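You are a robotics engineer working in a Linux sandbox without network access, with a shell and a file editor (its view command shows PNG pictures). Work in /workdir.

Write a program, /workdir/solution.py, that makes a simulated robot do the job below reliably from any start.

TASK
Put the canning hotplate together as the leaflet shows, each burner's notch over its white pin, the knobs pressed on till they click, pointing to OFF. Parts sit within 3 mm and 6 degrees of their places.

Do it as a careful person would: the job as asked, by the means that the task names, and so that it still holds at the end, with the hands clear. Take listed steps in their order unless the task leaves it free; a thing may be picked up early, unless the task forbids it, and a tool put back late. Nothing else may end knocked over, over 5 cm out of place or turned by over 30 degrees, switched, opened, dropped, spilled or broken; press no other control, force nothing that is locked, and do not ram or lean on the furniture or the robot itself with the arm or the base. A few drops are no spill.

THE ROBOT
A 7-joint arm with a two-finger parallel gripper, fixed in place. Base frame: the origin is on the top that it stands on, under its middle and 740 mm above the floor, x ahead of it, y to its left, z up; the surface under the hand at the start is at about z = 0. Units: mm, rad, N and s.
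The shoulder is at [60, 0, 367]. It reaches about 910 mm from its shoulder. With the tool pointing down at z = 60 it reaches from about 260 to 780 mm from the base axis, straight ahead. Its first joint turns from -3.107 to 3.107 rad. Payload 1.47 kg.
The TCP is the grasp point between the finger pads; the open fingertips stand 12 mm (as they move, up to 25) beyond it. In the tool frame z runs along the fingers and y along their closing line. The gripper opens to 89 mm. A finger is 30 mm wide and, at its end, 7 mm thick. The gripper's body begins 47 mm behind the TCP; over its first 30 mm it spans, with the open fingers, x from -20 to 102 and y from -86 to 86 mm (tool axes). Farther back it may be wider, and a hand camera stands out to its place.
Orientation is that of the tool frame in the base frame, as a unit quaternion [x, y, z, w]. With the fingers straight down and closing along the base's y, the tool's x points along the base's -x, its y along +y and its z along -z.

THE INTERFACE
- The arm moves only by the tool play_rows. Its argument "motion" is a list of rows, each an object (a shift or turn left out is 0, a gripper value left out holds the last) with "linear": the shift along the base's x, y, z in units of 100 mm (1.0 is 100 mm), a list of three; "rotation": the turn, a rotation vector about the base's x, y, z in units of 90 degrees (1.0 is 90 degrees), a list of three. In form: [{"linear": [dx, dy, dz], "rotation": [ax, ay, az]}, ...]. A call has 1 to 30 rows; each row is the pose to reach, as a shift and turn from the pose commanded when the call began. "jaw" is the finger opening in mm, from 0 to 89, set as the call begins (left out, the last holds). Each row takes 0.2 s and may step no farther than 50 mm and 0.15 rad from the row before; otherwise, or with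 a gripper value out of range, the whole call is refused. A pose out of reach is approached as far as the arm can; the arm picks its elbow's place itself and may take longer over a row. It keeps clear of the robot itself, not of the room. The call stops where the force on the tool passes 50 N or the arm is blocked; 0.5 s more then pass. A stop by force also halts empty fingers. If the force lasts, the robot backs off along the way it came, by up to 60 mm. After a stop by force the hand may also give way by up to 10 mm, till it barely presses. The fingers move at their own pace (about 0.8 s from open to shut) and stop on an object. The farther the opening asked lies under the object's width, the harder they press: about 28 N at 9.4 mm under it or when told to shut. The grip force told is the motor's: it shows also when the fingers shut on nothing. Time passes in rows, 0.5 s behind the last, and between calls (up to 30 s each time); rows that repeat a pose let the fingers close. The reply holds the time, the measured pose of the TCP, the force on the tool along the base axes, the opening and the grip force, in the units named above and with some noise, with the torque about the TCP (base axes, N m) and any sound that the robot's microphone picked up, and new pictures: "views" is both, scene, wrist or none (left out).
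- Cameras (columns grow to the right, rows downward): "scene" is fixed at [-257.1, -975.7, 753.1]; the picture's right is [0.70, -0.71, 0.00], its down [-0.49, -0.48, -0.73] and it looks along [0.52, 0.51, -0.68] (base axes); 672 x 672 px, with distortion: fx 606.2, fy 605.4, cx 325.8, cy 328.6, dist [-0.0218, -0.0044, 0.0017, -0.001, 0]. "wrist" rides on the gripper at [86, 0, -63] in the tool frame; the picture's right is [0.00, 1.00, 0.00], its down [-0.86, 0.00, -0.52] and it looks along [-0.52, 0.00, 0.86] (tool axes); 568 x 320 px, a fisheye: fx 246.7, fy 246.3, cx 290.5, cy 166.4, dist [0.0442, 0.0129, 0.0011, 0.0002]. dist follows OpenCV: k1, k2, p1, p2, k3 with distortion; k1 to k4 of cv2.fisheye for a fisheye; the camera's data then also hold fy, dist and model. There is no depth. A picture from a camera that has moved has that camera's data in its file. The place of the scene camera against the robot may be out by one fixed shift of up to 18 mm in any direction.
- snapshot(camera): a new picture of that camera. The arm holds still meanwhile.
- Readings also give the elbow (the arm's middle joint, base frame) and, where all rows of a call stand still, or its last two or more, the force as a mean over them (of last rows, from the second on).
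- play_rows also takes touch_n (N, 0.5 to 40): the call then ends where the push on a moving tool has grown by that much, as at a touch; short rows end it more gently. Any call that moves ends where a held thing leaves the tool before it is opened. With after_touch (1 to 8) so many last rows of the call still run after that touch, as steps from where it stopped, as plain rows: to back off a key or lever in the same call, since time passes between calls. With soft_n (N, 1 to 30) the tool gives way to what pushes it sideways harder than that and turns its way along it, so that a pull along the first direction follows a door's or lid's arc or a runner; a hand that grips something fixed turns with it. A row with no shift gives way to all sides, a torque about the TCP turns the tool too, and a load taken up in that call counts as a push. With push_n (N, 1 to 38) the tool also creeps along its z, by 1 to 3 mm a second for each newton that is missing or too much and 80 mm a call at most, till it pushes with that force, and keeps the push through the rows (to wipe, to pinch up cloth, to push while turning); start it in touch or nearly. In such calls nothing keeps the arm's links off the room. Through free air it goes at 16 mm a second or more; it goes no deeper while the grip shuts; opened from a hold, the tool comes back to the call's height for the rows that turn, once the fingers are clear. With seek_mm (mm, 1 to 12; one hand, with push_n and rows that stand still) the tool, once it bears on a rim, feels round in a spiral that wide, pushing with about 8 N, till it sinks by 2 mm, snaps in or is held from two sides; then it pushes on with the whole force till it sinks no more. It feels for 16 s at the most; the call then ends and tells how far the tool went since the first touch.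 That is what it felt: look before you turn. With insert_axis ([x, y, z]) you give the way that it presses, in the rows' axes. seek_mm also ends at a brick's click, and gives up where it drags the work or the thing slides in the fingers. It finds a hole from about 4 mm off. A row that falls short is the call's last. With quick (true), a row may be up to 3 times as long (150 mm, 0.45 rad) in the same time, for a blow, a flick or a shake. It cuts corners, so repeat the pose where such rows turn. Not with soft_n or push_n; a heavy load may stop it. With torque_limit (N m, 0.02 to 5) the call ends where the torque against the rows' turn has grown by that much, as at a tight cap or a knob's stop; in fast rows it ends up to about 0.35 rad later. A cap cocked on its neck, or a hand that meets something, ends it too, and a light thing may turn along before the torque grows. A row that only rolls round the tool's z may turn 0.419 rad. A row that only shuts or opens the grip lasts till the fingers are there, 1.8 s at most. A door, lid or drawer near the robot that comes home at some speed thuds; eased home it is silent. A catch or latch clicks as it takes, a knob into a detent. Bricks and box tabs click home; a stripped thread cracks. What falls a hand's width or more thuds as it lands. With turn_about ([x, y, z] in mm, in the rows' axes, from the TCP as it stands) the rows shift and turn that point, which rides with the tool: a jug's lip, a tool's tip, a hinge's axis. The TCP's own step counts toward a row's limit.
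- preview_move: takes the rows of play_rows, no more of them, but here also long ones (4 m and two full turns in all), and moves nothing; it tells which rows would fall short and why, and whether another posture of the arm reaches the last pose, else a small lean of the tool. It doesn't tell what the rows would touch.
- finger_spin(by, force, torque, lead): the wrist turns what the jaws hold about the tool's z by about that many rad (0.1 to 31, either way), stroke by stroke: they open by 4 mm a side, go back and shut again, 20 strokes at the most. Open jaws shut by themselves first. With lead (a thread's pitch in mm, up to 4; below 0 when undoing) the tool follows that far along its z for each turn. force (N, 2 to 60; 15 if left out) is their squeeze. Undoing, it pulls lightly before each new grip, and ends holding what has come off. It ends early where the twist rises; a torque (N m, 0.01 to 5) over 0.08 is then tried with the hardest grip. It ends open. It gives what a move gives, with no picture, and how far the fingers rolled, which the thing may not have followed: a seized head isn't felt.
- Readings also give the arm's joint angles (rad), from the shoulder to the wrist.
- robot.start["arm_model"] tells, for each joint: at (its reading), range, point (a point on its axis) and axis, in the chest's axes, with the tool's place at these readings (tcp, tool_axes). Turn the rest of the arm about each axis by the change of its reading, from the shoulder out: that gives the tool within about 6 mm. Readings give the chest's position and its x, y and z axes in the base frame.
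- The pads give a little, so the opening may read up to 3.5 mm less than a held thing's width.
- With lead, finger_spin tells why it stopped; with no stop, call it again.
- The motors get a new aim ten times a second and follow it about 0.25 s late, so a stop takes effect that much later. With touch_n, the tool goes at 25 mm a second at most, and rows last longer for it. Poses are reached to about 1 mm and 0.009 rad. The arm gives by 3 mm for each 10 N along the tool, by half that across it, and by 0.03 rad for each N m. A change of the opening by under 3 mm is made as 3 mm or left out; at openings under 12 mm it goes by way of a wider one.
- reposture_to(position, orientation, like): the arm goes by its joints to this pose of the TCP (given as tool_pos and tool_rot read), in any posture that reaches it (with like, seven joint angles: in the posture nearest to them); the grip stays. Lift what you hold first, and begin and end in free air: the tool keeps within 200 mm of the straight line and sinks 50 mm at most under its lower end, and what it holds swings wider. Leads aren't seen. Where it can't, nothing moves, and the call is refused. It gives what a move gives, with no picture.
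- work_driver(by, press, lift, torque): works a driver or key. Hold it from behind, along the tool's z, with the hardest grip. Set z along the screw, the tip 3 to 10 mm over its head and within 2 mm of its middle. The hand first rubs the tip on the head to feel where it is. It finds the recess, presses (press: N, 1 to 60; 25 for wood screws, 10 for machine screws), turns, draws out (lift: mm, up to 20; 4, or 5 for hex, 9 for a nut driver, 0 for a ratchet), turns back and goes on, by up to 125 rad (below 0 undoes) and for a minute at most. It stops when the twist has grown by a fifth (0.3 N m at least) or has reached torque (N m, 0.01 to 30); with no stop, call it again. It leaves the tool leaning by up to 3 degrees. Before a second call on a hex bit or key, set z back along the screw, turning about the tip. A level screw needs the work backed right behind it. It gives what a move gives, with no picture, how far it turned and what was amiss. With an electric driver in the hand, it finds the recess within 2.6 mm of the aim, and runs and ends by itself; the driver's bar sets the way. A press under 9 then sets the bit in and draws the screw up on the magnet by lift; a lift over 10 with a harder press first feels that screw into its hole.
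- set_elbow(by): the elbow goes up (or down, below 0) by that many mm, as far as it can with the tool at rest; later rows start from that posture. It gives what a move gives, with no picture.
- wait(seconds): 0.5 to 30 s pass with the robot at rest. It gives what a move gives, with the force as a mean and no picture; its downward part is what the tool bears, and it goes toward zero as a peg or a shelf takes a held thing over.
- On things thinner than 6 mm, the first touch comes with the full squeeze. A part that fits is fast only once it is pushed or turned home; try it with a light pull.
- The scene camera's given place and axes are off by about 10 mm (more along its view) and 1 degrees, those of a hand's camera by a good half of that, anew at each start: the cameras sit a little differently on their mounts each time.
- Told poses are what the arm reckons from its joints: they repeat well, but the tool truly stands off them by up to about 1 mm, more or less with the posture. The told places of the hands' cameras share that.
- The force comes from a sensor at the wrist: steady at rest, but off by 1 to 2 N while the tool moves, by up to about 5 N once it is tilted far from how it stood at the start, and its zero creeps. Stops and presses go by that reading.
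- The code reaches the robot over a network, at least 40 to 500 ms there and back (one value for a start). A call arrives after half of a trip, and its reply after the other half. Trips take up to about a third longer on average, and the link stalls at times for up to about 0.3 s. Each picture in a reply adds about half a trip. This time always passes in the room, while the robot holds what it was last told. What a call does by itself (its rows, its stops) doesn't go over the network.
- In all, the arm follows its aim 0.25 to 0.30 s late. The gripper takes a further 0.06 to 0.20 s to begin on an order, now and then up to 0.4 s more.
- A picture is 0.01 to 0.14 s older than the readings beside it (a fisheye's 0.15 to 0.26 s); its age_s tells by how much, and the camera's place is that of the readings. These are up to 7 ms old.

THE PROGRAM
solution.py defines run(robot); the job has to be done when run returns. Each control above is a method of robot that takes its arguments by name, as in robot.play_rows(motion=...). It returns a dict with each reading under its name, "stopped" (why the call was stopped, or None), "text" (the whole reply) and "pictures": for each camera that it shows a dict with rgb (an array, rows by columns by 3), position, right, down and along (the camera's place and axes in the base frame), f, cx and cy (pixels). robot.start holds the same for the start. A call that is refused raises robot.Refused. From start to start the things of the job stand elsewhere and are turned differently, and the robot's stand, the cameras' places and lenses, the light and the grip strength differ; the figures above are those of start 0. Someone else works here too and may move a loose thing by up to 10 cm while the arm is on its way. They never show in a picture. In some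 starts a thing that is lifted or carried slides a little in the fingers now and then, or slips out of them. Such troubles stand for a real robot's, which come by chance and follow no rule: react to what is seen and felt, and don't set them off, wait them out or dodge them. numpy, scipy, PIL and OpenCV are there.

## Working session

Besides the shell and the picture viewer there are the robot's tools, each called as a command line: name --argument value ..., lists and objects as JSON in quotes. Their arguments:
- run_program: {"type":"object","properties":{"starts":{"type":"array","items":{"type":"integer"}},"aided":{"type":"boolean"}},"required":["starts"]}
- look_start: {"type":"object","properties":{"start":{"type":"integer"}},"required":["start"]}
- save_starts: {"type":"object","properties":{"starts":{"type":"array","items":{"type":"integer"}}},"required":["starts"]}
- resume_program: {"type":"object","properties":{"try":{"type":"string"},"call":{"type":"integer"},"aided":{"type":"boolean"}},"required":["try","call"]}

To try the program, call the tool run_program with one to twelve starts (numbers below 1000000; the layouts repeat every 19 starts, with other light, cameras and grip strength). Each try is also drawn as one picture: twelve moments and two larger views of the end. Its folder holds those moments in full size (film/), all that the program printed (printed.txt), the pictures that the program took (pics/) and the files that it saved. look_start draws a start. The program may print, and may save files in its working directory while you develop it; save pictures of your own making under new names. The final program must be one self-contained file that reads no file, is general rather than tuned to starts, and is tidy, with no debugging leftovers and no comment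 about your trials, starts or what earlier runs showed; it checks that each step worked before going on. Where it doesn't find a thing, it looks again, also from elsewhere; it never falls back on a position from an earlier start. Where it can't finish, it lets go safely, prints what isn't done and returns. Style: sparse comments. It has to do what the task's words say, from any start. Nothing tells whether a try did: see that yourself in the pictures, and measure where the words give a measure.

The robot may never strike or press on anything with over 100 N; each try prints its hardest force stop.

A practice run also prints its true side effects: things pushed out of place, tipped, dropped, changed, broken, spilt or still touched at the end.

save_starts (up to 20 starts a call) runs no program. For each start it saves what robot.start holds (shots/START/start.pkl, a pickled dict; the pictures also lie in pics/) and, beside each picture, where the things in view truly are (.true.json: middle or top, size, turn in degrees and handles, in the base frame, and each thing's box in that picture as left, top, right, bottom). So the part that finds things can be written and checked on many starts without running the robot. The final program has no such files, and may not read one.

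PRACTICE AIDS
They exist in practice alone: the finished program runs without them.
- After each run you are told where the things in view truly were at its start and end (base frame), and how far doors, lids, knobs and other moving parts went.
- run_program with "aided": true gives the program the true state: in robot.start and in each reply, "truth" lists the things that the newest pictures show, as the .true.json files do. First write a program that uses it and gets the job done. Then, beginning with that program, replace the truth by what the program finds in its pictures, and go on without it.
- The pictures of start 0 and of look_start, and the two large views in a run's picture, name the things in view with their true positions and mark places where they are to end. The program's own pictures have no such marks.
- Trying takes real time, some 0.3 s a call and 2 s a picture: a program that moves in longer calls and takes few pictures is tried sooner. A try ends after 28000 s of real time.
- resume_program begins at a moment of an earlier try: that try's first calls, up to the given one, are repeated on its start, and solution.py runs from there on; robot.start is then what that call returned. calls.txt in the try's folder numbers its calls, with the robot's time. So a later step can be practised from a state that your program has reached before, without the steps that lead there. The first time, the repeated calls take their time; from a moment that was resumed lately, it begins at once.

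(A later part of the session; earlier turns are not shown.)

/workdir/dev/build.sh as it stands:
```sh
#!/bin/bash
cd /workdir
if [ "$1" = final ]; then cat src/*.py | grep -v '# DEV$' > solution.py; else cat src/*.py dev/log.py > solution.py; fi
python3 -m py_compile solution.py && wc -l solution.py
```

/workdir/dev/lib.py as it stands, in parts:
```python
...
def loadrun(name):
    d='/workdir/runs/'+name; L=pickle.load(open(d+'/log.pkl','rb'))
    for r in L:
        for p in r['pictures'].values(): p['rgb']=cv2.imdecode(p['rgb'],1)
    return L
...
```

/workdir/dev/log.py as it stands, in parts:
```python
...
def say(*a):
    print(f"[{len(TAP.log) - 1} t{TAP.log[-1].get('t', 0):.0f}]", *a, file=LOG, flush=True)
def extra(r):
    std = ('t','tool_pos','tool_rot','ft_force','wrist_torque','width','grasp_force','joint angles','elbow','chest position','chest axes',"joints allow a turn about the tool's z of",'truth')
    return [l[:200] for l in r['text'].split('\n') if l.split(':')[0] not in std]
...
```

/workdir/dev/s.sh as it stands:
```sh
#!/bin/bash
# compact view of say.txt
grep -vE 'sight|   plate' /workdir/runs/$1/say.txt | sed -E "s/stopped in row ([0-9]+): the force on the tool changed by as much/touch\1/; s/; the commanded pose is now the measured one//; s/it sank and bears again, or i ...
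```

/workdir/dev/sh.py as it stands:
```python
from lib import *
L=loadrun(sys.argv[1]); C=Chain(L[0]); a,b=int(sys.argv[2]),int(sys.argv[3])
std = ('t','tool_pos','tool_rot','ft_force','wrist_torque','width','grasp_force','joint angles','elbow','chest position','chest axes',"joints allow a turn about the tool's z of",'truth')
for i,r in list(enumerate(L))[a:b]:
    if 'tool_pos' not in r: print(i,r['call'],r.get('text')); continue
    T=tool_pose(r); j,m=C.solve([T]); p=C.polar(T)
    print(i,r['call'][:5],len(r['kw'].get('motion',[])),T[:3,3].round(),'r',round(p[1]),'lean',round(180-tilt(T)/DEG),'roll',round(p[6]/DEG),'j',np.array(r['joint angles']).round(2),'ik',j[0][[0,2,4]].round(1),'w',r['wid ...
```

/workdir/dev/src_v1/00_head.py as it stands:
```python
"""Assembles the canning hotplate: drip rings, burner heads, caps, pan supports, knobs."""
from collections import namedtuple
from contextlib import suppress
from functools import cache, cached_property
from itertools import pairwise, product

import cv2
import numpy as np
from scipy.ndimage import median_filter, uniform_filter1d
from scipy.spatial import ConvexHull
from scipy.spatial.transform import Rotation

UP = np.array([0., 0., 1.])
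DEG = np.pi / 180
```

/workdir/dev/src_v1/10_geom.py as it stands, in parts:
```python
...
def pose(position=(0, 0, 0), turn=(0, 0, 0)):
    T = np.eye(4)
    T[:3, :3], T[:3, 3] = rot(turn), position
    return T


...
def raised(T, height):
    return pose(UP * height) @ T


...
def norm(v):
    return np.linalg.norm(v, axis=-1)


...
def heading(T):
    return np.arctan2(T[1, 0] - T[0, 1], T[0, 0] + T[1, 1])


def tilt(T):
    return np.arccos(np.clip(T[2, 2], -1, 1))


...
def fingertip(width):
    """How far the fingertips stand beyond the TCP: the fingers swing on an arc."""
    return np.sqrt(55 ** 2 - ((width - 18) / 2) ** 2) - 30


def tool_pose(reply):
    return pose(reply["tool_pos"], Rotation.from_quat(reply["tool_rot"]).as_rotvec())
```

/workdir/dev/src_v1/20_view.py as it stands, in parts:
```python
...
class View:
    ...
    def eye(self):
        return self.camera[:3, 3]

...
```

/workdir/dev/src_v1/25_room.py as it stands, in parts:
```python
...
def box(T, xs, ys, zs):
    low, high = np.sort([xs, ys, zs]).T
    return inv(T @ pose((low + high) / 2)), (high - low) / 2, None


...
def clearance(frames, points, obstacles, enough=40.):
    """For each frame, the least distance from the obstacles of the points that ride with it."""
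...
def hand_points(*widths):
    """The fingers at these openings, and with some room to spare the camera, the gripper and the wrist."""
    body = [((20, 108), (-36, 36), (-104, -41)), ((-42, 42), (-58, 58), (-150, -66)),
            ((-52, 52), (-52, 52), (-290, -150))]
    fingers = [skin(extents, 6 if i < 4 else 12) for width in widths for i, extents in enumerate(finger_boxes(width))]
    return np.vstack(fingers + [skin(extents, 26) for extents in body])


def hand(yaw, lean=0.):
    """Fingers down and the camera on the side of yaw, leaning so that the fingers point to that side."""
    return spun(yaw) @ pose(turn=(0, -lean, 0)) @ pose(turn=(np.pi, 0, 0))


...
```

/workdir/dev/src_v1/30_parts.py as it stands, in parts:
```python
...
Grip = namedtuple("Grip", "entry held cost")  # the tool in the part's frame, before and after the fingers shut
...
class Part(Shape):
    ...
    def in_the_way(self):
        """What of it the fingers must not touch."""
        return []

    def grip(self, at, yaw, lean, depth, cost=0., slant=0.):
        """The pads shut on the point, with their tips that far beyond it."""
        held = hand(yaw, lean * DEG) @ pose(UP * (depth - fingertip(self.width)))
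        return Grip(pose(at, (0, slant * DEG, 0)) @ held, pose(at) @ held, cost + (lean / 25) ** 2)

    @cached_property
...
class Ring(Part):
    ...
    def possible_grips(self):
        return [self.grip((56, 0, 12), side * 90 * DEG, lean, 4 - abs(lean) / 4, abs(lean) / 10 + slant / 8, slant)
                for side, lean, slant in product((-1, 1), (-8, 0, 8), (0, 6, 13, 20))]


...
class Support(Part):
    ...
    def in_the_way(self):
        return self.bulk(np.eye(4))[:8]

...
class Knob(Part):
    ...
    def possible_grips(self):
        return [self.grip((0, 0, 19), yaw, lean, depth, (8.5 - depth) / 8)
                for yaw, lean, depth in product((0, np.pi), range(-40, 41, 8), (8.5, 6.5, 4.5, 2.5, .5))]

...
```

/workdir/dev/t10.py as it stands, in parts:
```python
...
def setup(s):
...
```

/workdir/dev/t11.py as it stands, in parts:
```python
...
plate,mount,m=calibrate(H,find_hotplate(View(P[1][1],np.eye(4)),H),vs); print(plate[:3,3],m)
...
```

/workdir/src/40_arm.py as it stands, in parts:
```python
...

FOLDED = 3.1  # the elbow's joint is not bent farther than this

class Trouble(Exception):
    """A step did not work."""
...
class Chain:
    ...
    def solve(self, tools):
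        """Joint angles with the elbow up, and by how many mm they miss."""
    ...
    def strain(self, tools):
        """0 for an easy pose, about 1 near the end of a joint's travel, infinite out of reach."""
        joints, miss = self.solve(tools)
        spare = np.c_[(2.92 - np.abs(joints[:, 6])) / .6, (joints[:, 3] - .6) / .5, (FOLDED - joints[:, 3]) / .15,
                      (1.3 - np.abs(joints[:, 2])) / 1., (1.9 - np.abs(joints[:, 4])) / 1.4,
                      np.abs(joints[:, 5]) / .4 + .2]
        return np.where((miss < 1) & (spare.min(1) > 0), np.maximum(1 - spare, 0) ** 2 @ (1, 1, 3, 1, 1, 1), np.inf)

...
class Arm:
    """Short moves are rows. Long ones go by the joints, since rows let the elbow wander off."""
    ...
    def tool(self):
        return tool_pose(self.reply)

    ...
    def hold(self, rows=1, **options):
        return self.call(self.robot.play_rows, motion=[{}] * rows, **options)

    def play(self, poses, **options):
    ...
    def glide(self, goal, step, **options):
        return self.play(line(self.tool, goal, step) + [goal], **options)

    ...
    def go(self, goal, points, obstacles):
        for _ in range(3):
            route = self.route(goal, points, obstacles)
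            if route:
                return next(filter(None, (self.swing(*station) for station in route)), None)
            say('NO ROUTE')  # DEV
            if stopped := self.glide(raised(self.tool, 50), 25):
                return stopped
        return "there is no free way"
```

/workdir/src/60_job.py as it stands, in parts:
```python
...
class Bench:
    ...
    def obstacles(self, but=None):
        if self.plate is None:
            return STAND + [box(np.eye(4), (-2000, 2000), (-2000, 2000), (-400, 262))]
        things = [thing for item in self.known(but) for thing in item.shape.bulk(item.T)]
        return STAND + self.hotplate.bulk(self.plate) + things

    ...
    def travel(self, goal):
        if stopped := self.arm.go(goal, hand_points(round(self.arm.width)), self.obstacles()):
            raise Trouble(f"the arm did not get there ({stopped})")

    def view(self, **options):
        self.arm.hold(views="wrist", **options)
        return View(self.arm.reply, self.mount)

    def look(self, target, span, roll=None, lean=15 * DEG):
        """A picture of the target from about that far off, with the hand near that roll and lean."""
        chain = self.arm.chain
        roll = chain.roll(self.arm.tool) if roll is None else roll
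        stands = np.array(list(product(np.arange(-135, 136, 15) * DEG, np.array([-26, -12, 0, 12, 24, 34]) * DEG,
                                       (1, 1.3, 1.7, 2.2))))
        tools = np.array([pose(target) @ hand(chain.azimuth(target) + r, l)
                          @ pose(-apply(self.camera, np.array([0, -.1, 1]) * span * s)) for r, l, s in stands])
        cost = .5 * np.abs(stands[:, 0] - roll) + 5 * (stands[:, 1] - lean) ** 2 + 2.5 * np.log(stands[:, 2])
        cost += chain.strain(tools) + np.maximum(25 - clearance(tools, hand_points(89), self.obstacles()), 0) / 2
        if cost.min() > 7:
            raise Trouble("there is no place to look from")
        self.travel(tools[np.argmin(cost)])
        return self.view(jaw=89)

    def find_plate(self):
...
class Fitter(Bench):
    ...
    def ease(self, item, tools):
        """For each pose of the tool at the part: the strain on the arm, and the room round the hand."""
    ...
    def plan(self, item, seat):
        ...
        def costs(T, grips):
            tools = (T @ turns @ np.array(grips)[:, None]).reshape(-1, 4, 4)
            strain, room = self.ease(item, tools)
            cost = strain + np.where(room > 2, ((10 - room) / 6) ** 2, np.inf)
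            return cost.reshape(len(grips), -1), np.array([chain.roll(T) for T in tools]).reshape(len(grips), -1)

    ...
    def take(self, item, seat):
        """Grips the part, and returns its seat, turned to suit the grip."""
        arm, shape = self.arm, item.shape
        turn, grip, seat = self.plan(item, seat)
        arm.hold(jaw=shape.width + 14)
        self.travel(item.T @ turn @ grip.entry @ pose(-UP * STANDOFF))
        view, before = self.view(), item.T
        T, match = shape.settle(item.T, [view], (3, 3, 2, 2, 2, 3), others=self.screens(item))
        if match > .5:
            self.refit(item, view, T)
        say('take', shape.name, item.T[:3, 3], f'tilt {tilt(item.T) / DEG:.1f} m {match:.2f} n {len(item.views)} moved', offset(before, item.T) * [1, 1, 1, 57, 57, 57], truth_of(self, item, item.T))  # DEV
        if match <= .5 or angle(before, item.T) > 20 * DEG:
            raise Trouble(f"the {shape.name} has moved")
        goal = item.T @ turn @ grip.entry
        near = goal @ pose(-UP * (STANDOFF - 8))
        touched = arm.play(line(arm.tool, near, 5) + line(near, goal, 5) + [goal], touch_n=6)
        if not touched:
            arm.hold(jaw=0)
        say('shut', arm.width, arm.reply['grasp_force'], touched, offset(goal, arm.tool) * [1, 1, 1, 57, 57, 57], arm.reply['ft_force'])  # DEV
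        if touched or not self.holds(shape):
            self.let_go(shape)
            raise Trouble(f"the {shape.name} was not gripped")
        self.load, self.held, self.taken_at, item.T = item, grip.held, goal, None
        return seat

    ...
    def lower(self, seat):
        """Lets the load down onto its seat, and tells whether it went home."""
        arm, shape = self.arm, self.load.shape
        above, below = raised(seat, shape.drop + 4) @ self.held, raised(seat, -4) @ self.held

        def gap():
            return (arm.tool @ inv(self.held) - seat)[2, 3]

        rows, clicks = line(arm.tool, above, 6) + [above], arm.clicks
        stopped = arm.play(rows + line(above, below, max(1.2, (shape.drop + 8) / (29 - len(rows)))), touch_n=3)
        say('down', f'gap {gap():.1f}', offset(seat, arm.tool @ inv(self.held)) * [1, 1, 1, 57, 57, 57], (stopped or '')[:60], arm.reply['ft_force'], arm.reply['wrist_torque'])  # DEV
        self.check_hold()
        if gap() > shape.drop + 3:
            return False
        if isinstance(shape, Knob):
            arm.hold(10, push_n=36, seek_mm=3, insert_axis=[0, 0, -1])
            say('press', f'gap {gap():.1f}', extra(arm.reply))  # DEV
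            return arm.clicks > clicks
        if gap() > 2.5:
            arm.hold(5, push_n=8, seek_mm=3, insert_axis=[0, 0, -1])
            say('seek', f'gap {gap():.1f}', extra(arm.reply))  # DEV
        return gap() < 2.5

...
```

```bash
cd /workdir/dev; sed -i "s/p=C.polar(T)/p=[0,norm((T[:3,3]-C.base)[:2]),0,0,0,0,C.roll(T)]/; s/'w',r\['width'\]/'w',r['width'],r['ft_force']/" sh.py; python3 sh.py 018_start16 172 200 | cut -c1-300; ./s.sh 018_start16 250 | grep -E "^\[19[0-9]"; grep -E "^\[19[0-9]" ../runs/018_start16/say.txt | cut -c1-200
```

```text
172 play_ 1 [ 235. -416.  111.] r 451 lean 49 roll 67 j [-1.54  0.44  0.06  2.3   1.3   0.86 -2.61] ik [-1.7  0.2  1.3] w 17.9 [-1.5, 0.1, -2.2] ['mean force: [-1.4, 0.11, -3.14]']
173 play_ 5 [ 206. -416.  138.] r 440 lean 49 roll 71 j [-1.57  0.36  0.01  2.33  1.21  0.93 -2.56] ik [-1.7  0.2  1.2] w 17.9 [-1.2, -0.1, -2.7] []
174 play_ 1 [ 206. -416.  138.] r 440 lean 49 roll 71 j [-1.57  0.36  0.01  2.32  1.21  0.92 -2.56] ik [-1.7  0.2  1.2] w 17.9 [-1.1, -0.3, -2.6] ['mean force: [-1.24, -0.07, -2.61]']
175 repos 0 [ 206. -416.  247.] r 440 lean 49 roll 70 j [-1.55  0.07 -0.04  2.35  1.05  1.06 -2.3 ] ik [-1.6  0.   1. ] w 17.9 [-1.4, -0.2, -2.3] []
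176 play_ 30 [ 212. -206.  270.] r 256 lean 34 roll 101 j [-1.48 -0.49  0.1   2.71  0.58  1.3  -2.5 ] ik [-1.3 -0.1  0.5] w 17.9 [-1.0, -1.2, -2.0] []
177 play_ 17 [ 161. -123.  245.] r 159 lean 24 roll 121 j [-1.5  -0.84  0.25  2.92  0.39  1.44 -2.73] ik [-1.2 -0.1  0.2] w 17.9 [-0.5, -1.3, -1.0] []
178 play_ 1 [ 160. -123.  245.] r 159 lean 24 roll 121 j [-1.5  -0.84  0.24  2.92  0.39  1.44 -2.73] ik [-1.2 -0.1  0.2] w 88.9 [-0.7, -1.2, -1.1] ['mean force: [-0.69, -1.17, -1.11]']
179 play_ 1 [ 160. -123.  245.] r 159 lean 24 roll 121 j [-1.5  -0.84  0.24  2.92  0.39  1.44 -2.73] ik [-1.2 -0.1  0.2] w 26.1 [-0.7, -1.1, -1.1] ['mean force: [-0.68, -1.12, -1.14]']
180 repos 0 [200. -62.  84.] r 153 lean 25 roll 63 j [-0.24 -0.1   0.09  3.07 -0.63  0.56 -0.23] ik [-0.2  0.1 -0.6] w 26.1 [0.0, 0.3, 1.0] []
181 play_ 1 [200. -62.  85.] r 153 lean 25 roll 63 j [-0.24 -0.1   0.09  3.07 -0.62  0.56 -0.23] ik [-0.2  0.1 -0.6] w 26.1 [-0.1, 0.2, 1.1] ['mean force: [-0.02, 0.32, 1.08]']
182 play_ 10 [187. -74.  49.] r 147 lean 24 roll 70 j [-0.34  0.14 -0.02  3.02 -1.07  0.4   0.02] ik [-0.2 -0.1 -1.1] w 26.1 [0.1, 0.5, 1.2] []
183 play_ 1 [187. -74.  49.] r 147 lean 24 roll 70 j [-0.34  0.14 -0.02  3.02 -1.07  0.4   0.02] ik [-0.2 -0.1 -1.1] w 12.1 [0.0, 0.2, 1.0] ['mean force: [-0.05, 0.72, 2.77]', 'stops so far: 1, the hardest at 50 N', 'stopped in row 1: the force on the tool passed its limit at 50 N (the readings are 
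184 play_ 4 [186. -74.  65.] r 146 lean 24 roll 70 j [-0.34  0.02  0.01  3.07 -0.9   0.44 -0.13] ik [-0.3 -0.  -0.9] w 12.1 [0.2, 0.3, 0.8] ['stops so far: 1, the hardest at 50 N']
185 play_ 1 [186. -74.  65.] r 146 lean 24 roll 70 j [-0.34  0.02  0.01  3.07 -0.9   0.44 -0.13] ik [-0.3 -0.  -0.9] w 24.2 [0.1, 0.3, 0.9] ['mean force: [0.19, 0.31, 0.85]', 'stops so far: 1, the hardest at 50 N']
186 play_ 5 [199. -64. 102.] r 153 lean 24 roll 64 j [-0.2  -0.24  0.05  3.1  -0.49  0.63 -0.39] ik [-0.2  0.1 -0.5] w 24.2 [0.3, 0.3, 0.8] ['stops so far: 1, the hardest at 50 N']
187 repos 0 [199. -64. 237.] r 153 lean 24 roll 64 j [-0.08 -0.87  0.05  2.97 -0.23  1.36 -0.66] ik [-0.1  0.1 -0.2] w 24.2 [0.0, 0.1, 1.0] ['stops so far: 1, the hardest at 50 N']
188 repos 0 [ 280. -247.  236.] r 331 lean 12 roll 61 j [-0.85 -0.4  -0.09  2.74  0.24  0.73 -1.34] ik [-0.9 -0.1  0.3] w 24.2 [-0.8, -0.1, -1.2] ['stops so far: 1, the hardest at 50 N']
189 play_ 1 [ 280. -246.  237.] r 331 lean 12 roll 61 j [-0.85 -0.4  -0.09  2.74  0.24  0.73 -1.34] ik [-0.9 -0.1  0.3] w 88.9 [-0.6, 0.0, -0.9] ['mean force: [-0.58, 0.02, -1.01]', 'stops so far: 1, the hardest at 50 N']
190 repos 0 [ 280. -417.  237.] r 471 lean 12 roll 61 j [-1.07  0.07 -0.09  2.26  0.29  0.74 -1.34] ik [-1.2  0.   0.3] w 88.9 [-0.3, 0.2, -1.0] ['stops so far: 1, the hardest at 50 N']
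191 play_ 1 [ 280. -416.  238.] r 470 lean 12 roll 61 j [-1.07  0.07 -0.09  2.26  0.29  0.74 -1.34] ik [-1.2  0.   0.3] w 88.9 [-0.3, 0.2, -0.8] ['mean force: [-0.35, 0.18, -0.89]', 'stops so far: 1, the hardest at 50 N']
192 repos 0 [ 280. -416.  320.] r 470 lean 12 roll 61 j [-1.06 -0.05 -0.1   2.15  0.22  0.96 -1.26] ik [-1.2 -0.   0.2] w 88.9 [-0.5, 0.1, -1.0] ['stops so far: 1, the hardest at 50 N']
193 repos 0 [ 317. -159.  332.] r 302 lean 7 roll -35 j [-0.55 -0.47  0.    2.45 -0.01  1.29  0.62] ik [-0.5  0.  -0. ] w 88.9 [-0.1, -0.5, 0.0] ['stops so far: 1, the hardest at 50 N']
194 repos 0 [212. -51. 319.] r 160 lean 24 roll -120 j [ 0.04 -0.89  0.03  2.75 -0.23  1.62  2.5 ] ik [ 0.   0.  -0.2] w 88.9 [0.3, 0.3, 1.1] ['stops so far: 1, the hardest at 50 N']
195 play_ 1 [212. -51. 319.] r 160 lean 24 roll -120 j [ 0.03 -0.89  0.03  2.75 -0.23  1.62  2.5 ] ik [ 0.   0.  -0.2] w 88.9 [0.3, 0.3, 1.0] ['mean force: [0.25, 0.32, 0.96]', 'stops so far: 1, the hardest at 50 N']
196 repos 0 [223. -59. 121.] r 173 lean 24 roll -134 j [-0.14 -0.23  0.02  2.98 -0.32  0.77  2.84] ik [-0.2  0.  -0.3] w 88.9 [0.3, 0.0, 1.1] ['stops so far: 1, the hardest at 50 N']
197 play_ 1 [222. -59. 121.] r 173 lean 24 roll -134 j [-0.14 -0.23  0.02  2.99 -0.32  0.77  2.84] ik [-0.2  0.  -0.3] w 88.9 [0.2, 0.0, 1.0] ['mean force: [0.08, -0.07, 1.12]', 'stops so far: 1, the hardest at 50 N']
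198 repos 0 [222. -59. 121.] r 173 lean 24 roll -134 j [-0.14 -0.23  0.02  2.99 -0.32  0.77  2.84] ik [-0.2  0.  -0.3] w 88.9 [0.1, -0.1, 1.2] ['stops so far: 1, the hardest at 50 N']
199 play_ 1 [222. -59. 121.] r 173 lean 24 roll -134 j [-0.14 -0.23  0.02  2.99 -0.32  0.77  2.84] ik [-0.2  0.  -0.3] w 88.9 [0.2, -0.1, 1.2] ['mean force: [0.1, -0.08, 1.1]', 'stops so far: 1, the hardest at 50 N']
[191 t431] sits pan support m 0.88 [-0.4 0.2 -0.4 -0.1 0.2 0.1] ERR [-1.2 -0.3 -0.6] tilt 0 yaw -0.1
[197 t444] plan knob cost inf = 2.6 + 0.1 + inf rolls 68 62 lean 32
[197 t444] TROUBLE there is no way to grip the knob
[199 t447] plan knob cost inf = 2.6 + 0.1 + inf rolls 68 62 lean 32
[199 t447] TROUBLE there is no way to grip the knob
[191 t431]    plate 1.00 [-0.2  0.   0.1]
[191 t431] sits pan support m 0.88 [-0.4  0.2 -0.4 -0.1  0.2  0.1] ERR [-1.2 -0.3 -0.6] tilt 0 yaw -0.1
[195 t440]    sight knob [178.9 -80.4   8.6] tilt 0 m 1.00 n 1 ERR [-0.1 -0.5  0.6] tilt 0 yaw 2.1
[197 t444]    sight knob [179.1 -79.9   8.7] tilt 1 m 0.99 n 2 ERR [-0.1  0.   0.7] tilt 0 yaw 0.3
[197 t444] plan knob cost inf = 2.6 + 0.1 + inf rolls 68 62 lean 32
[197 t444] TROUBLE there is no way to grip the knob
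[199 t447]    sight knob [179.1 -79.8   9. ] tilt 1 m 0.99 n 3 ERR [-0.   0.1  1. ] tilt 0 yaw 0.1
[199 t447] plan knob cost inf = 2.6 + 0.1 + inf rolls 68 62 lean 32
[199 t447] TROUBLE there is no way to grip the knob
```

View /workdir/runs/018_start16/film.png

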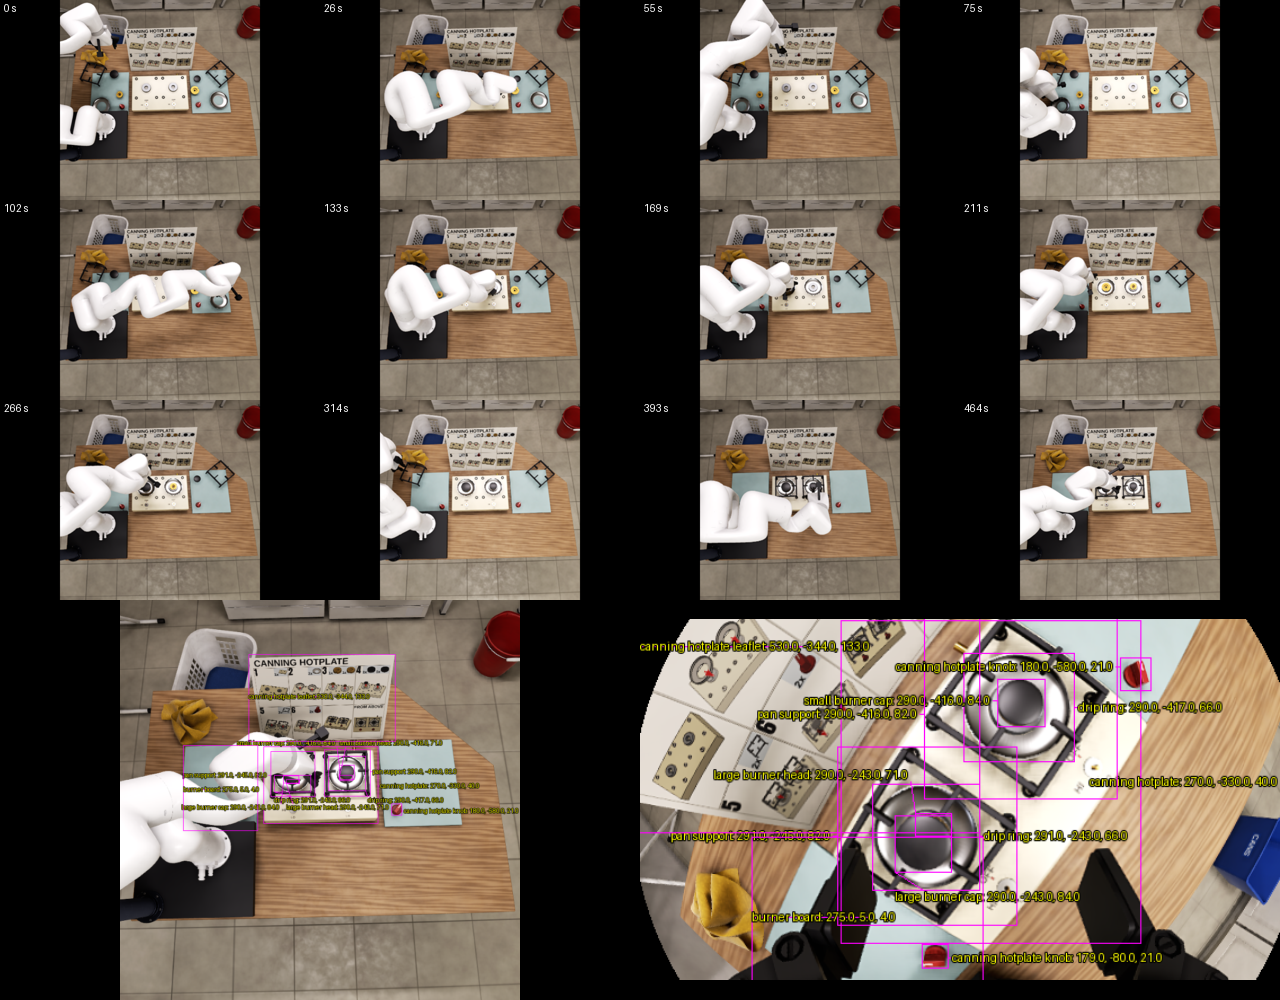

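```bash
cd /workdir/dev; python3 - <<'E'
from lib import *
L=loadrun('018_start16')
for i in (182,183,184): print(L[i]['kw'].keys(), L[i]['text'][:900], '\n')
for n in ('018_start14','018_start9','018_start15','016_start0','016_start8'):
    L=loadrun(n)
    for i,r in enumerate(L):
        if r['kw'].get('jaw')==0 and abs(r['width']-12)<1.5: print(n,i,r['tool_pos'],round(180-tilt(tool_pose(r))/DEG),np.round(r['joint angles'],2),r['ft_force'],r['grasp_force'], L[i+1]['width'],L[i+1]['grasp_force'])
E
```

```text
dict_keys(['motion', 'touch_n']) t: 416.7
tool_pos: [186.8, -73.9, 49.1]
tool_rot: [0.921, 0.332, -0.195, 0.065]
ft_force: [0.1, 0.5, 1.2]
wrist_torque: [-0.03, -0.02, 0.03]
width: 26.1
grasp_force: 0.1
joint angles: [-0.339, 0.141, -0.024, 3.023, -1.073, 0.4, 0.021]
elbow: [147.1, -32.1, 650.0]
joints allow a turn about the tool's z of: [3.142, -1.396]
chest position: [0.1, -0.1, 367.0]
chest axes: [[1.0, 0.0, 0.0], [0.0, 1.0, 0.0], [0.0, 0.0, 1.0]] 

dict_keys(['motion', 'jaw']) t: 417.9
tool_pos: [186.8, -73.9, 49.1]
tool_rot: [0.921, 0.332, -0.195, 0.065]
ft_force: [0.0, 0.2, 1.0]
mean force: [-0.05, 0.72, 2.77]
wrist_torque: [0.01, -0.04, 0.03]
width: 12.1
grasp_force: 27.9
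joint angles: [-0.339, 0.14, -0.024, 3.023, -1.072, 0.4, 0.019]
elbow: [147.1, -32.1, 650.0]
joints allow a turn about the tool's z of: [3.142, -1.396]
chest position: [0.1, -0.1, 367.0]
chest axes: [[1.0, 0.0, 0.0], [0.0, 1.0, 0.0], [0.0, 0.0, 1.0]]
stops so far: 1, the hardest at 50 N
stopped in row 1: the force on the tool passed its limit at 50 N (the readings are from after the stop); the commanded pose is now the measured one 

dict_keys(['motion']) t: 419.6
tool_pos: [186.4, -73.9, 64.8]
tool_rot: [0.921, 0.332, -0.195, 0.065]
ft_force: [0.2, 0.3, 0.8]
wrist_torque: [-0.02, -0.01, 0.02]
width: 12.1
grasp_force: 1.6
joint angles: [-0.337, 0.017, 0.01, 3.072, -0.901, 0.445, -0.127]
elbow: [115.1, -18.7, 659.1]
joints allow a turn about the tool's z of: [3.142, -1.396]
chest position: [0.1, -0.1, 367.0]
chest axes: [[1.0, 0.0, 0.0], [0.0, 1.0, 0.0], [0.0, 0.0, 1.0]]
stops so far: 1, the hardest at 50 N 

018_start14 175 [188.6, -74.4, 48.6] 24 [-0.32  0.14 -0.04  3.02 -1.11  0.4   0.05] [-0.5, 0.8, 4.1] 27.7 12.0 28.0
018_start14 194 [104.9, -585.0, 46.1] 23 [-1.74  0.86  0.16  1.67  0.44  0.7   0.45] [-0.5, 0.2, 0.0] 28.0 12.0 27.5
018_start9 177 [188.1, -74.4, 46.5] 23 [-0.34  0.16 -0.04  3.01 -1.12  0.39  0.07] [0.2, -0.2, 0.1] 28.1 12.0 27.8
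018_start9 196 [199.7, -574.5, 49.0] 1 [-1.3   0.82 -0.04  1.7   0.04  0.61  0.98] [0.0, 0.2, 0.3] 28.0 12.0 28.0
018_start15 188 [186.3, -73.7, 49.3] 23 [-0.36  0.14 -0.02  3.03 -1.09  0.4   0.03] [1.1, 1.0, -0.1] 28.0 12.1 28.5
018_start15 207 [66.9, -568.1, 44.5] 1 [-1.53  0.79 -0.03  1.77  0.02  0.6  -0.63] [0.6, 1.2, 0.2] 27.8 12.1 27.6
016_start0 159 [187.0, -73.2, 49.4] 24 [-0.36  0.14 -0.    3.03 -1.11  0.4   0.06] [0.5, 0.0, 0.0] 28.0 11.9 27.7
016_start0 174 [89.5, -576.0, 43.9] 1 [-1.25  0.83 -0.3   1.74  0.4   0.62  1.31] [0.0, 0.4, 0.4] 28.1 11.9 27.7
016_start8 171 [187.4, -74.3, 49.2] 23 [-0.35  0.14 -0.02  3.03 -1.11  0.39  0.04] [0.4, 0.6, 0.4] 27.9 12.0 28.1
016_start8 189 [104.1, -569.1, 47.0] 19 [-1.43  0.81 -0.17  1.74  0.71  0.73 -1.57] [-0.2, 0.0, 0.1] 27.7 12.0 26.9
```

```bash
cd /workdir/dev; cat > x3.py <<'E'
import t10
from t10 import *
t10.OUT=[]
F,steps,r=setup(16)
for it,(sh,place) in zip(F.items[:8],steps): it.T=F.plate@place
it=F.items[8]; print(it.T[:3,3],heading(it.T)/DEG); seat=F.plate@steps[8][1]; sh=it.shape
floor = box(np.eye(4), (-200, 200), (-200, 200), (-20, 0))
for yaw,lean in product((0,np.pi),range(-40,41,8)):
    for depth in (8.5,6.5,4.5,2.5,.5):
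        g=sh.grip((0,0,19),yaw,lean,depth)
        if clearance([g.held],hand_points(sh.width),sh.in_the_way()+[floor])[0]>1.4: break
    else: continue
    s2,room2=F.ease(it,np.array([seat@g.held]))
    out=[]
    for sl in (-10,-5,0,5,10):
        T=it.T@pose((0,0,19),(sl*DEG,0,0))@pose((0,0,-19))@g.held
        j,m=r.C.solve([T,T@pose(-UP*25),T@pose(-UP*40)]); s,room=F.ease(it,np.array([T]))
        rm=min(clearance([T,T@pose(-UP*40)],hand_points(12,26),F.obstacles(it),10.))
        out.append('%.2f/%.2f/%.2f %4.1f %4.1f'%(*j[:,3],s[0],rm)+('!' if m.max()>1 else ' '))
    print(round(yaw/DEG),lean,depth,'put %.1f %.1f |'%(s2[0],room2[0]),' | '.join(out))
E
python3 x3.py
```

```text
[180. -80.   8.] 40.0
0 -32 0.5 put 0.0 -3.1 | 2.98/3.01/3.01  0.6 10.0  | 2.97/2.99/2.99  0.2 10.0  | 2.95/2.96/2.96  0.1 10.0  | 2.93/2.93/2.92  0.0 10.0  | 2.89/2.88/2.87  0.0 10.0 
0 -24 2.5 put 0.0 1.0 | 3.04/3.11/3.15  inf  4.7  | 3.03/3.09/3.12  inf 10.0  | 3.02/3.07/3.08  2.3 10.0  | 3.00/3.03/3.03  0.9 10.0  | 2.98/2.98/2.98  0.1 10.0 
0 -16 4.5 put 0.0 4.1 | 3.06/3.16/3.16  inf -2.4! | 3.05/3.16/3.16  inf  5.2! | 3.05/3.16/3.16  inf  8.1! | 3.05/3.12/3.14  inf 10.0  | 3.04/3.07/3.07  2.0 10.0 
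0 -8 6.5 put 0.0 3.1 | 3.04/3.16/3.16  inf -24.4! | 3.16/3.16/3.16  inf -2.7! | 3.16/3.16/3.16  inf  2.2! | 3.05/3.16/3.16  inf  5.2! | 3.11/3.14/3.15  inf  8.4 
0 0 8.5 put 0.1 3.0 | 3.16/3.16/3.16  inf -35.0! | 3.16/3.16/3.16  inf -12.8! | 3.16/3.16/3.16  inf -3.1! | 3.16/3.16/3.16  inf -0.4! | 3.16/3.16/3.16  inf  2.6!
0 8 6.5 put 0.3 3.1 | 3.16/3.16/3.16  inf -35.0! | 3.16/3.16/3.16  inf -13.5! | 3.16/3.16/3.16  inf -9.2! | 3.02/3.16/3.16  inf -6.0! | 3.05/3.16/3.16  inf -2.5!
0 16 4.5 put 0.4 4.1 | 3.11/3.16/3.16  inf -35.0! | 3.08/3.16/3.16  inf -18.2! | 3.05/3.16/3.16  inf -15.4! | 3.05/3.16/3.16  inf -12.2! | 3.04/3.13/3.16  inf -8.9!
0 24 2.5 put 0.4 4.8 | 3.11/3.16/3.16  inf -24.7! | 3.09/3.16/3.16  inf -18.5! | 3.06/3.16/3.16  inf -21.5! | 3.04/3.12/3.16  inf -18.3! | 3.02/3.08/3.10  3.1 -14.3 
0 32 0.5 put 0.7 5.7 | 3.08/3.15/3.16  inf -22.3! | 3.06/3.13/3.16  inf -22.3! | 3.04/3.10/3.12  inf -20.0! | 3.01/3.06/3.08  inf -22.2! | 2.98/3.01/3.02  1.3 -18.8 
180 -32 0.5 put 0.4 5.7 | 3.07/3.15/3.16  inf -22.3! | 3.06/3.13/3.16  inf -22.3! | 3.04/3.10/3.12  inf -22.0  | 3.01/3.06/3.08  2.2 -22.2  | 2.98/3.01/3.02  0.7 -18.8 
180 -24 2.5 put 0.3 4.8 | 3.11/3.16/3.16  inf -24.7! | 3.08/3.16/3.16  inf -19.8! | 3.06/3.16/3.16  inf -21.5! | 3.04/3.12/3.16  inf -18.3! | 3.02/3.08/3.10  3.0 -18.5 
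180 -16 4.5 put 0.4 4.1 | 3.09/3.16/3.16  inf -35.0! | 3.06/3.16/3.16  inf -18.2! | 3.05/3.16/3.16  inf -19.5! | 3.05/3.16/3.16  inf -20.3! | 3.04/3.13/3.16  inf -19.0!
180 -8 6.5 put 0.3 3.1 | 3.16/3.16/3.16  inf -35.0! | 3.16/3.16/3.16  inf -20.2! | 3.16/3.16/3.16  inf -21.9! | 3.02/3.16/3.16  inf -20.1! | 3.05/3.16/3.16  inf -17.6!
180 0 8.5 put 0.1 3.0 | 3.16/3.16/3.16  inf -35.0! | 3.16/3.16/3.16  inf -18.9! | 3.16/3.16/3.16  inf -15.6! | 3.16/3.16/3.16  inf -12.7! | 3.16/3.16/3.16  inf -10.2!
180 8 6.5 put 0.0 3.1 | 3.14/3.16/3.16  inf -24.4! | 3.16/3.16/3.16  inf -8.7! | 3.16/3.16/3.16  inf -5.3! | 3.05/3.16/3.16  inf -2.4! | 3.11/3.14/3.15  inf -0.2 
180 16 4.5 put 0.2 4.1 | 3.06/3.16/3.16  inf -4.6! | 3.05/3.16/3.16  inf -1.0! | 3.05/3.15/3.16  inf  2.9! | 3.05/3.12/3.14  inf  6.5  | 3.04/3.07/3.07  2.0  8.8 
180 24 2.5 put 0.4 4.8 | 3.04/3.11/3.15  inf -0.4! | 3.03/3.09/3.12  inf  7.1! | 3.02/3.07/3.08  inf 10.0! | 3.00/3.03/3.03  inf 10.0  | 2.98/2.98/2.98  0.5 10.0 
180 32 0.5 put 0.6 5.7 | 3.01/3.01/3.01  inf  6.0! | 2.99/2.99/2.99  inf 10.0! | 2.96/2.96/2.96  inf 10.0! | 2.93/2.93/2.92  inf 10.0  | 2.89/2.88/2.87  0.6 10.0 
```

```bash
cd /workdir; python3 - <<'E'
s=open('src/30_parts.py').read()
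s=s.replace('''    def grip(self, at, yaw, lean, depth, cost=0., slant=0.):
        """The pads shut on the point, with their tips that far beyond it."""
        held = hand(yaw, lean * DEG) @ pose(UP * (depth - fingertip(self.width)))
        return Grip(pose(at, (0, slant * DEG, 0)) @ held, pose(at) @ held, cost + (lean / 25) ** 2)
''','''    def grip(self, at, yaw, lean, depth, cost=0., slant=(0, 0, 0)):
        """The pads shut on the point, with their tips that far beyond it. Coming at a slant, they tip the part."""
        held = hand(yaw, lean * DEG) @ pose(UP * (depth - fingertip(self.width)))
        return Grip(pose(at, np.multiply(slant, DEG)) @ held, pose(at) @ held, cost + (lean / 25) ** 2)
''')
s=s.replace('''        return [self.grip((56, 0, 12), side * 90 * DEG, lean, 4 - abs(lean) / 4, abs(lean) / 10 + slant / 8, slant)
                for side, lean, slant in product((-1, 1), (-8, 0, 8), (0, 6, 13, 20))]''','''        return [self.grip((56, 0, 12), yaw * DEG, lean, 4 - abs(lean) / 4, abs(lean) / 10 + slant / 8, (0, slant, 0))
                for yaw, lean, slant in product((-90, 90), (-8, 0, 8), (0, 6, 13, 20))]''')
s=s.replace('''        return [self.grip((0, 0, 19), yaw, lean, depth, (8.5 - depth) / 8)
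                for yaw, lean, depth in product((0, np.pi), range(-40, 41, 8), (8.5, 6.5, 4.5, 2.5, .5))]''','''        return [self.grip((0, 0, 19), yaw, lean, depth, (8.5 - depth) / 8 + .4 * abs(slant), (slant, 0, 0))
                for yaw, lean, depth, slant in product((0, np.pi), range(-32, 33, 8), (8.5, 6.5, 4.5, 2.5, .5),
                                                       (-10, -5, 0, 5, 10))]''')
open('src/30_parts.py','w').write(s)
s=open('src/40_arm.py').read()
s=s.replace("FOLDED = 3.1 ","FOLDED = 3.12 ").replace("(FOLDED - joints[:, 3]) / .15","(FOLDED - joints[:, 3]) / .17")
open('src/40_arm.py','w').write(s)
s=open('src/60_job.py').read()
s=s.replace('''        if cost.min() > 7:
            raise Trouble("there is no place to look from")
        self.travel(tools[np.argmin(cost)])
        return self.view(jaw=89)
''','''        for _ in range(3):
            best = tools[np.argmin(cost)]
            if cost.min() < 7:
                with suppress(Trouble):
                    self.travel(best)
                    return self.view(jaw=89)
            cost += 4 * (norm(tools[:, :3, 3] - best[:3, 3]) < 50)
        raise Trouble("there is no place to look from")
''')
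s=s.replace("np.where(room > 2, ((10 - room) / 6) ** 2, np.inf)","np.where(room > .8, ((10 - room) / 6) ** 2 + 4 * (room < 2), np.inf)")
s=s.replace('''        if not touched:
            arm.hold(jaw=0)
''','''        for opening in () if touched else (shape.width - 1, 0):
            arm.hold(jaw=opening)
''')
open('src/60_job.py','w').write(s)
E
cd dev; for s in 16 11 13 12; do echo $s; done | OMP_NUM_THREADS=1 xargs -P 2 -n 1 python3 t10.py 2>&1 | sort -n; ./s.sh 018_start14 | grep -E "down|press" | tail -4;  ./s.sh 018_start9 | grep -E "down|press" | tail -4
```

```text
11 first(1,10,0) 1.9/13 (3,144) 0.2/0 (2,151) 1.1/0 (2,151) 1.9/0 (2,149) 1.2/12 (2,141) 0.6/0 (2,146) 0.7/10 (4,282) 0.8/10 (3,314) 2.9/8 (3,170) 1.3/0 (2,150) side 85 sink 1 19
12 first(1,4,0) 0.6/0 (3,142) 0.2/0 (2,147) 1.2/0 (2,145) 1.7/0 (2,143) 0.6/12 (2,142) 0.6/0 (2,146) 0.7/10 (4,267) 0.4/0 (3,231) 1.7/16 (3,170) 1.5/0 (2,150) side 83 sink 2 13
13 first(2,32,1) 0.6/0 !NO ROUTE (3,144) 0.2/0 (2,148) 1.1/0 (2,151) 2.2/12 (3,151) 0.9/12 (2,142) 0.6/0 (2,147) 0.7/10 (4,230) 0.4/0 (3,236) 4.2/24 (3,171) 1.6/0 (2,151) side 93 sink 5 22
16 !NO ROUTE first(3,37,80) 1.9/13 (3,144) 0.2/0 (2,151) 1.4/0 (2,149) 3.0/12 (2,150) 0.6/12 (3,142) 0.5/0 (2,146) 0.6/10 (4,234) 0.7/20 (4,239) 5.2/24 (3,180) 1.3/0 (2,149) side 67 sink 80 14
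[181 t374] down gap 0.9 [-0.2 0.2 0.9 -0.1 -0.3 -0.2] touch21 [-0.1, 0.1, 1.0] [0.01, -0.07, -0.03]
[182 t382] press gap -0.6 ['mean force: [-2.07, 0.91, 10.34]', 'went: [0.4, 0.4, -1.4]', 'heard: snap', 'stopped in row 10: sank']
[199 t415] down gap 0.7 [-0.4 -0.3 0.7 -0.1 -0.1 0.4] touch22 [-0.3, 0.7, 0.9] [-0.02, -0.02, -0.01]
[200 t425] press gap -0.9 ['mean force: [-0.01, 1.88, 9.13]', 'went: [-0.4, 0.8, -1.4]', 'heard: snap', 'stopped in row 10: sank']
[183 t376] down gap 10.0 [-0.1 0.3 10. 0.2 0.1 -0.1] touch14 [-0.3, 0.5, 0.9] [-0.04, -0.02, 0.02]
[184 t381] press gap -0.5 ['mean force: [-1.37, 1.34, 9.14]', 'went: [-0.6, 0.2, -10.3]', 'heard: snap', 'stopped in row 10: sank']
[202 t413] down gap 9.8 [-0.2 -0.8 9.8 0. -0.3 0.1] touch13 [-0.3, 0.5, -0.1] [-0.01, -0.02, -0.01]
[203 t416] press gap -0.4 ['mean force: [-1.13, 3.05, 10.89]', 'went: [-0.1, 0.9, -10.3]', 'heard: snap', 'stopped in row 10: sank']
```

```bash
cd /workdir; sed -i 's/FOLDED = 3.12 /FOLDED = 3.1 /; s#(FOLDED - joints\[:, 3\]) / .17#(FOLDED - joints[:, 3]) / .15#' src/40_arm.py; cat src/00_head.py src/10_geom.py src/20_view.py src/25_room.py src/40_arm.py | grep -v '# DEV$' > solution.py; cat >> solution.py <<'E'

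def run(robot):
    arm = Arm(robot); T = arm.tool
    for k in range(1, 16):
        arm.play([raised(arm.tool, -.8)] * 3)
        print(k, round(arm.tool[2,3] - T[2,3], 1), arm.reply['ft_force'], arm.clicks, arm.reply['stopped'])
        if arm.clicks: break
E
sed -n 178,184p runs/018_start14/calls.txt | cut -c1-160
```

```text
178 365.1 s reposture_to
179 367.3 s reposture_to
180 369.0 s play_rows
181 374.1 s play_rows
182 381.9 s play_rows
183 383.3 s play_rows
184 385.0 s play_rows
```

resume_program --try "runs/018_start14" --call 181 --aided true

```text
start 14: the program ran to its end; ended at 386 s after 9 calls; force stops 0; side effects: stove knob is still touched; picture: runs/019_start14/film.png
truly, at the start (base frame, mm): canning hotplate middle [270.0, -330.0, 40.0], turned -90.0 degrees; drip ring middle [187.0, 55.0, 16.0], turned -90.0 degrees; large burner head middle [279.0, -568.0, 19.0], turned 75.0 degrees; large burner cap middle [359.0, -78.0, 16.0], turned -117.0 degrees; pan support middle [401.0, 65.0, 28.0], turned -18.0 degrees; drip ring middle [172.0, -708.0, 16.0], turned -126.0 degrees; small burner head middle [274.0, -69.0, 19.0], turned -106.0 degrees; small burner cap middle [415.0, -599.0, 16.0], turned 159.0 degrees; pan support middle [413.0, -740.0, 28.0], turned 131.0 degrees; canning hotplate knob middle [180.0, -80.0, 21.0], turned -50.0 degrees; canning hotplate knob middle [116.0, -585.0, 18.0], turned 128.0 degrees; canning hotplate leaflet middle [530.0, -330.0, 133.0], turned -90.0 degrees; burner board middle [275.0, 5.0, 4.0], turned -90.0 degrees; yellow napkin middle [542.0, 122.0, 20.0], its own corners [[589.0, 223.0, 5.0], [538.0, 141.0, 1.0], [531.0, 23.0, 1.0], [548.0, 141.0, 63.0]], 17% lying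 open
truly, at the end (base frame, mm): canning hotplate middle [270.0, -330.0, 40.0], turned -90.0 degrees; drip ring middle [291.0, -244.0, 66.0], turned -165.0 degrees; large burner cap middle [290.0, -244.0, 84.0], turned -133.0 degrees; pan support middle [290.0, -244.0, 82.0], turned -90.0 degrees; drip ring middle [291.0, -417.0, 66.0], turned -113.0 degrees; small burner head middle [291.0, -416.0, 71.0], turned -91.0 degrees; small burner cap middle [290.0, -417.0, 84.0], turned 159.0 degrees; pan support middle [290.0, -416.0, 82.0], turned 180.0 degrees; canning hotplate knob middle [179.0, -244.0, 73.0], turned -90.0 degrees; canning hotplate knob middle [116.0, -585.0, 18.0], turned 128.0 degrees; burner board middle [275.0, 5.0, 4.0], turned -90.0 degrees; canning hotplate leaflet middle [530.0, -330.0, 133.0], turned -90.0 degrees; second burner board middle [275.0, -665.0, 4.0], turned -90.0 degrees
1 -0.2 [-0.5, 0.5, 4.0] 0 None
2 -0.2 [-1.1, 1.4, 7.5] 0 None
3 -0.2 [-1.1, 1.4, 7.4] 0 None
4 -0.3 [-1.7, 2.0, 10.8] 0 None
5 -0.4 [-2.3, 2.8, 14.1] 0 None
6 -0.4 [-2.8, 3.4, 17.1] 0 None
7 -0.4 [-2.8, 3.3, 17.2] 0 None
8 -0.5 [-3.4, 4.0, 20.4] 0 None
9 -1.6 [-4.3, 4.4, 21.5] 1 None
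```

```bash
cd /workdir; python3 - <<'E'
s=open('src/60_job.py').read()
s=s.replace('''            arm.hold(10, push_n=36, seek_mm=3, insert_axis=[0, 0, -1])
            say('press', f'gap {gap():.1f}', extra(arm.reply))  # DEV
''','''            arm.hold(10, push_n=37, seek_mm=3, insert_axis=[0, 0, -1])
            say('press', f'gap {gap():.1f}', extra(arm.reply))  # DEV
            if arm.clicks == clicks and gap() < 3:
                arm.glide(raised(arm.tool, -14), .6, touch_n=34)
                say('HARD', f'gap {gap():.1f}', extra(arm.reply))  # DEV
''')
open('src/60_job.py','w').write(s)
E
dev/build.sh
```

```text
1363 solution.py
```

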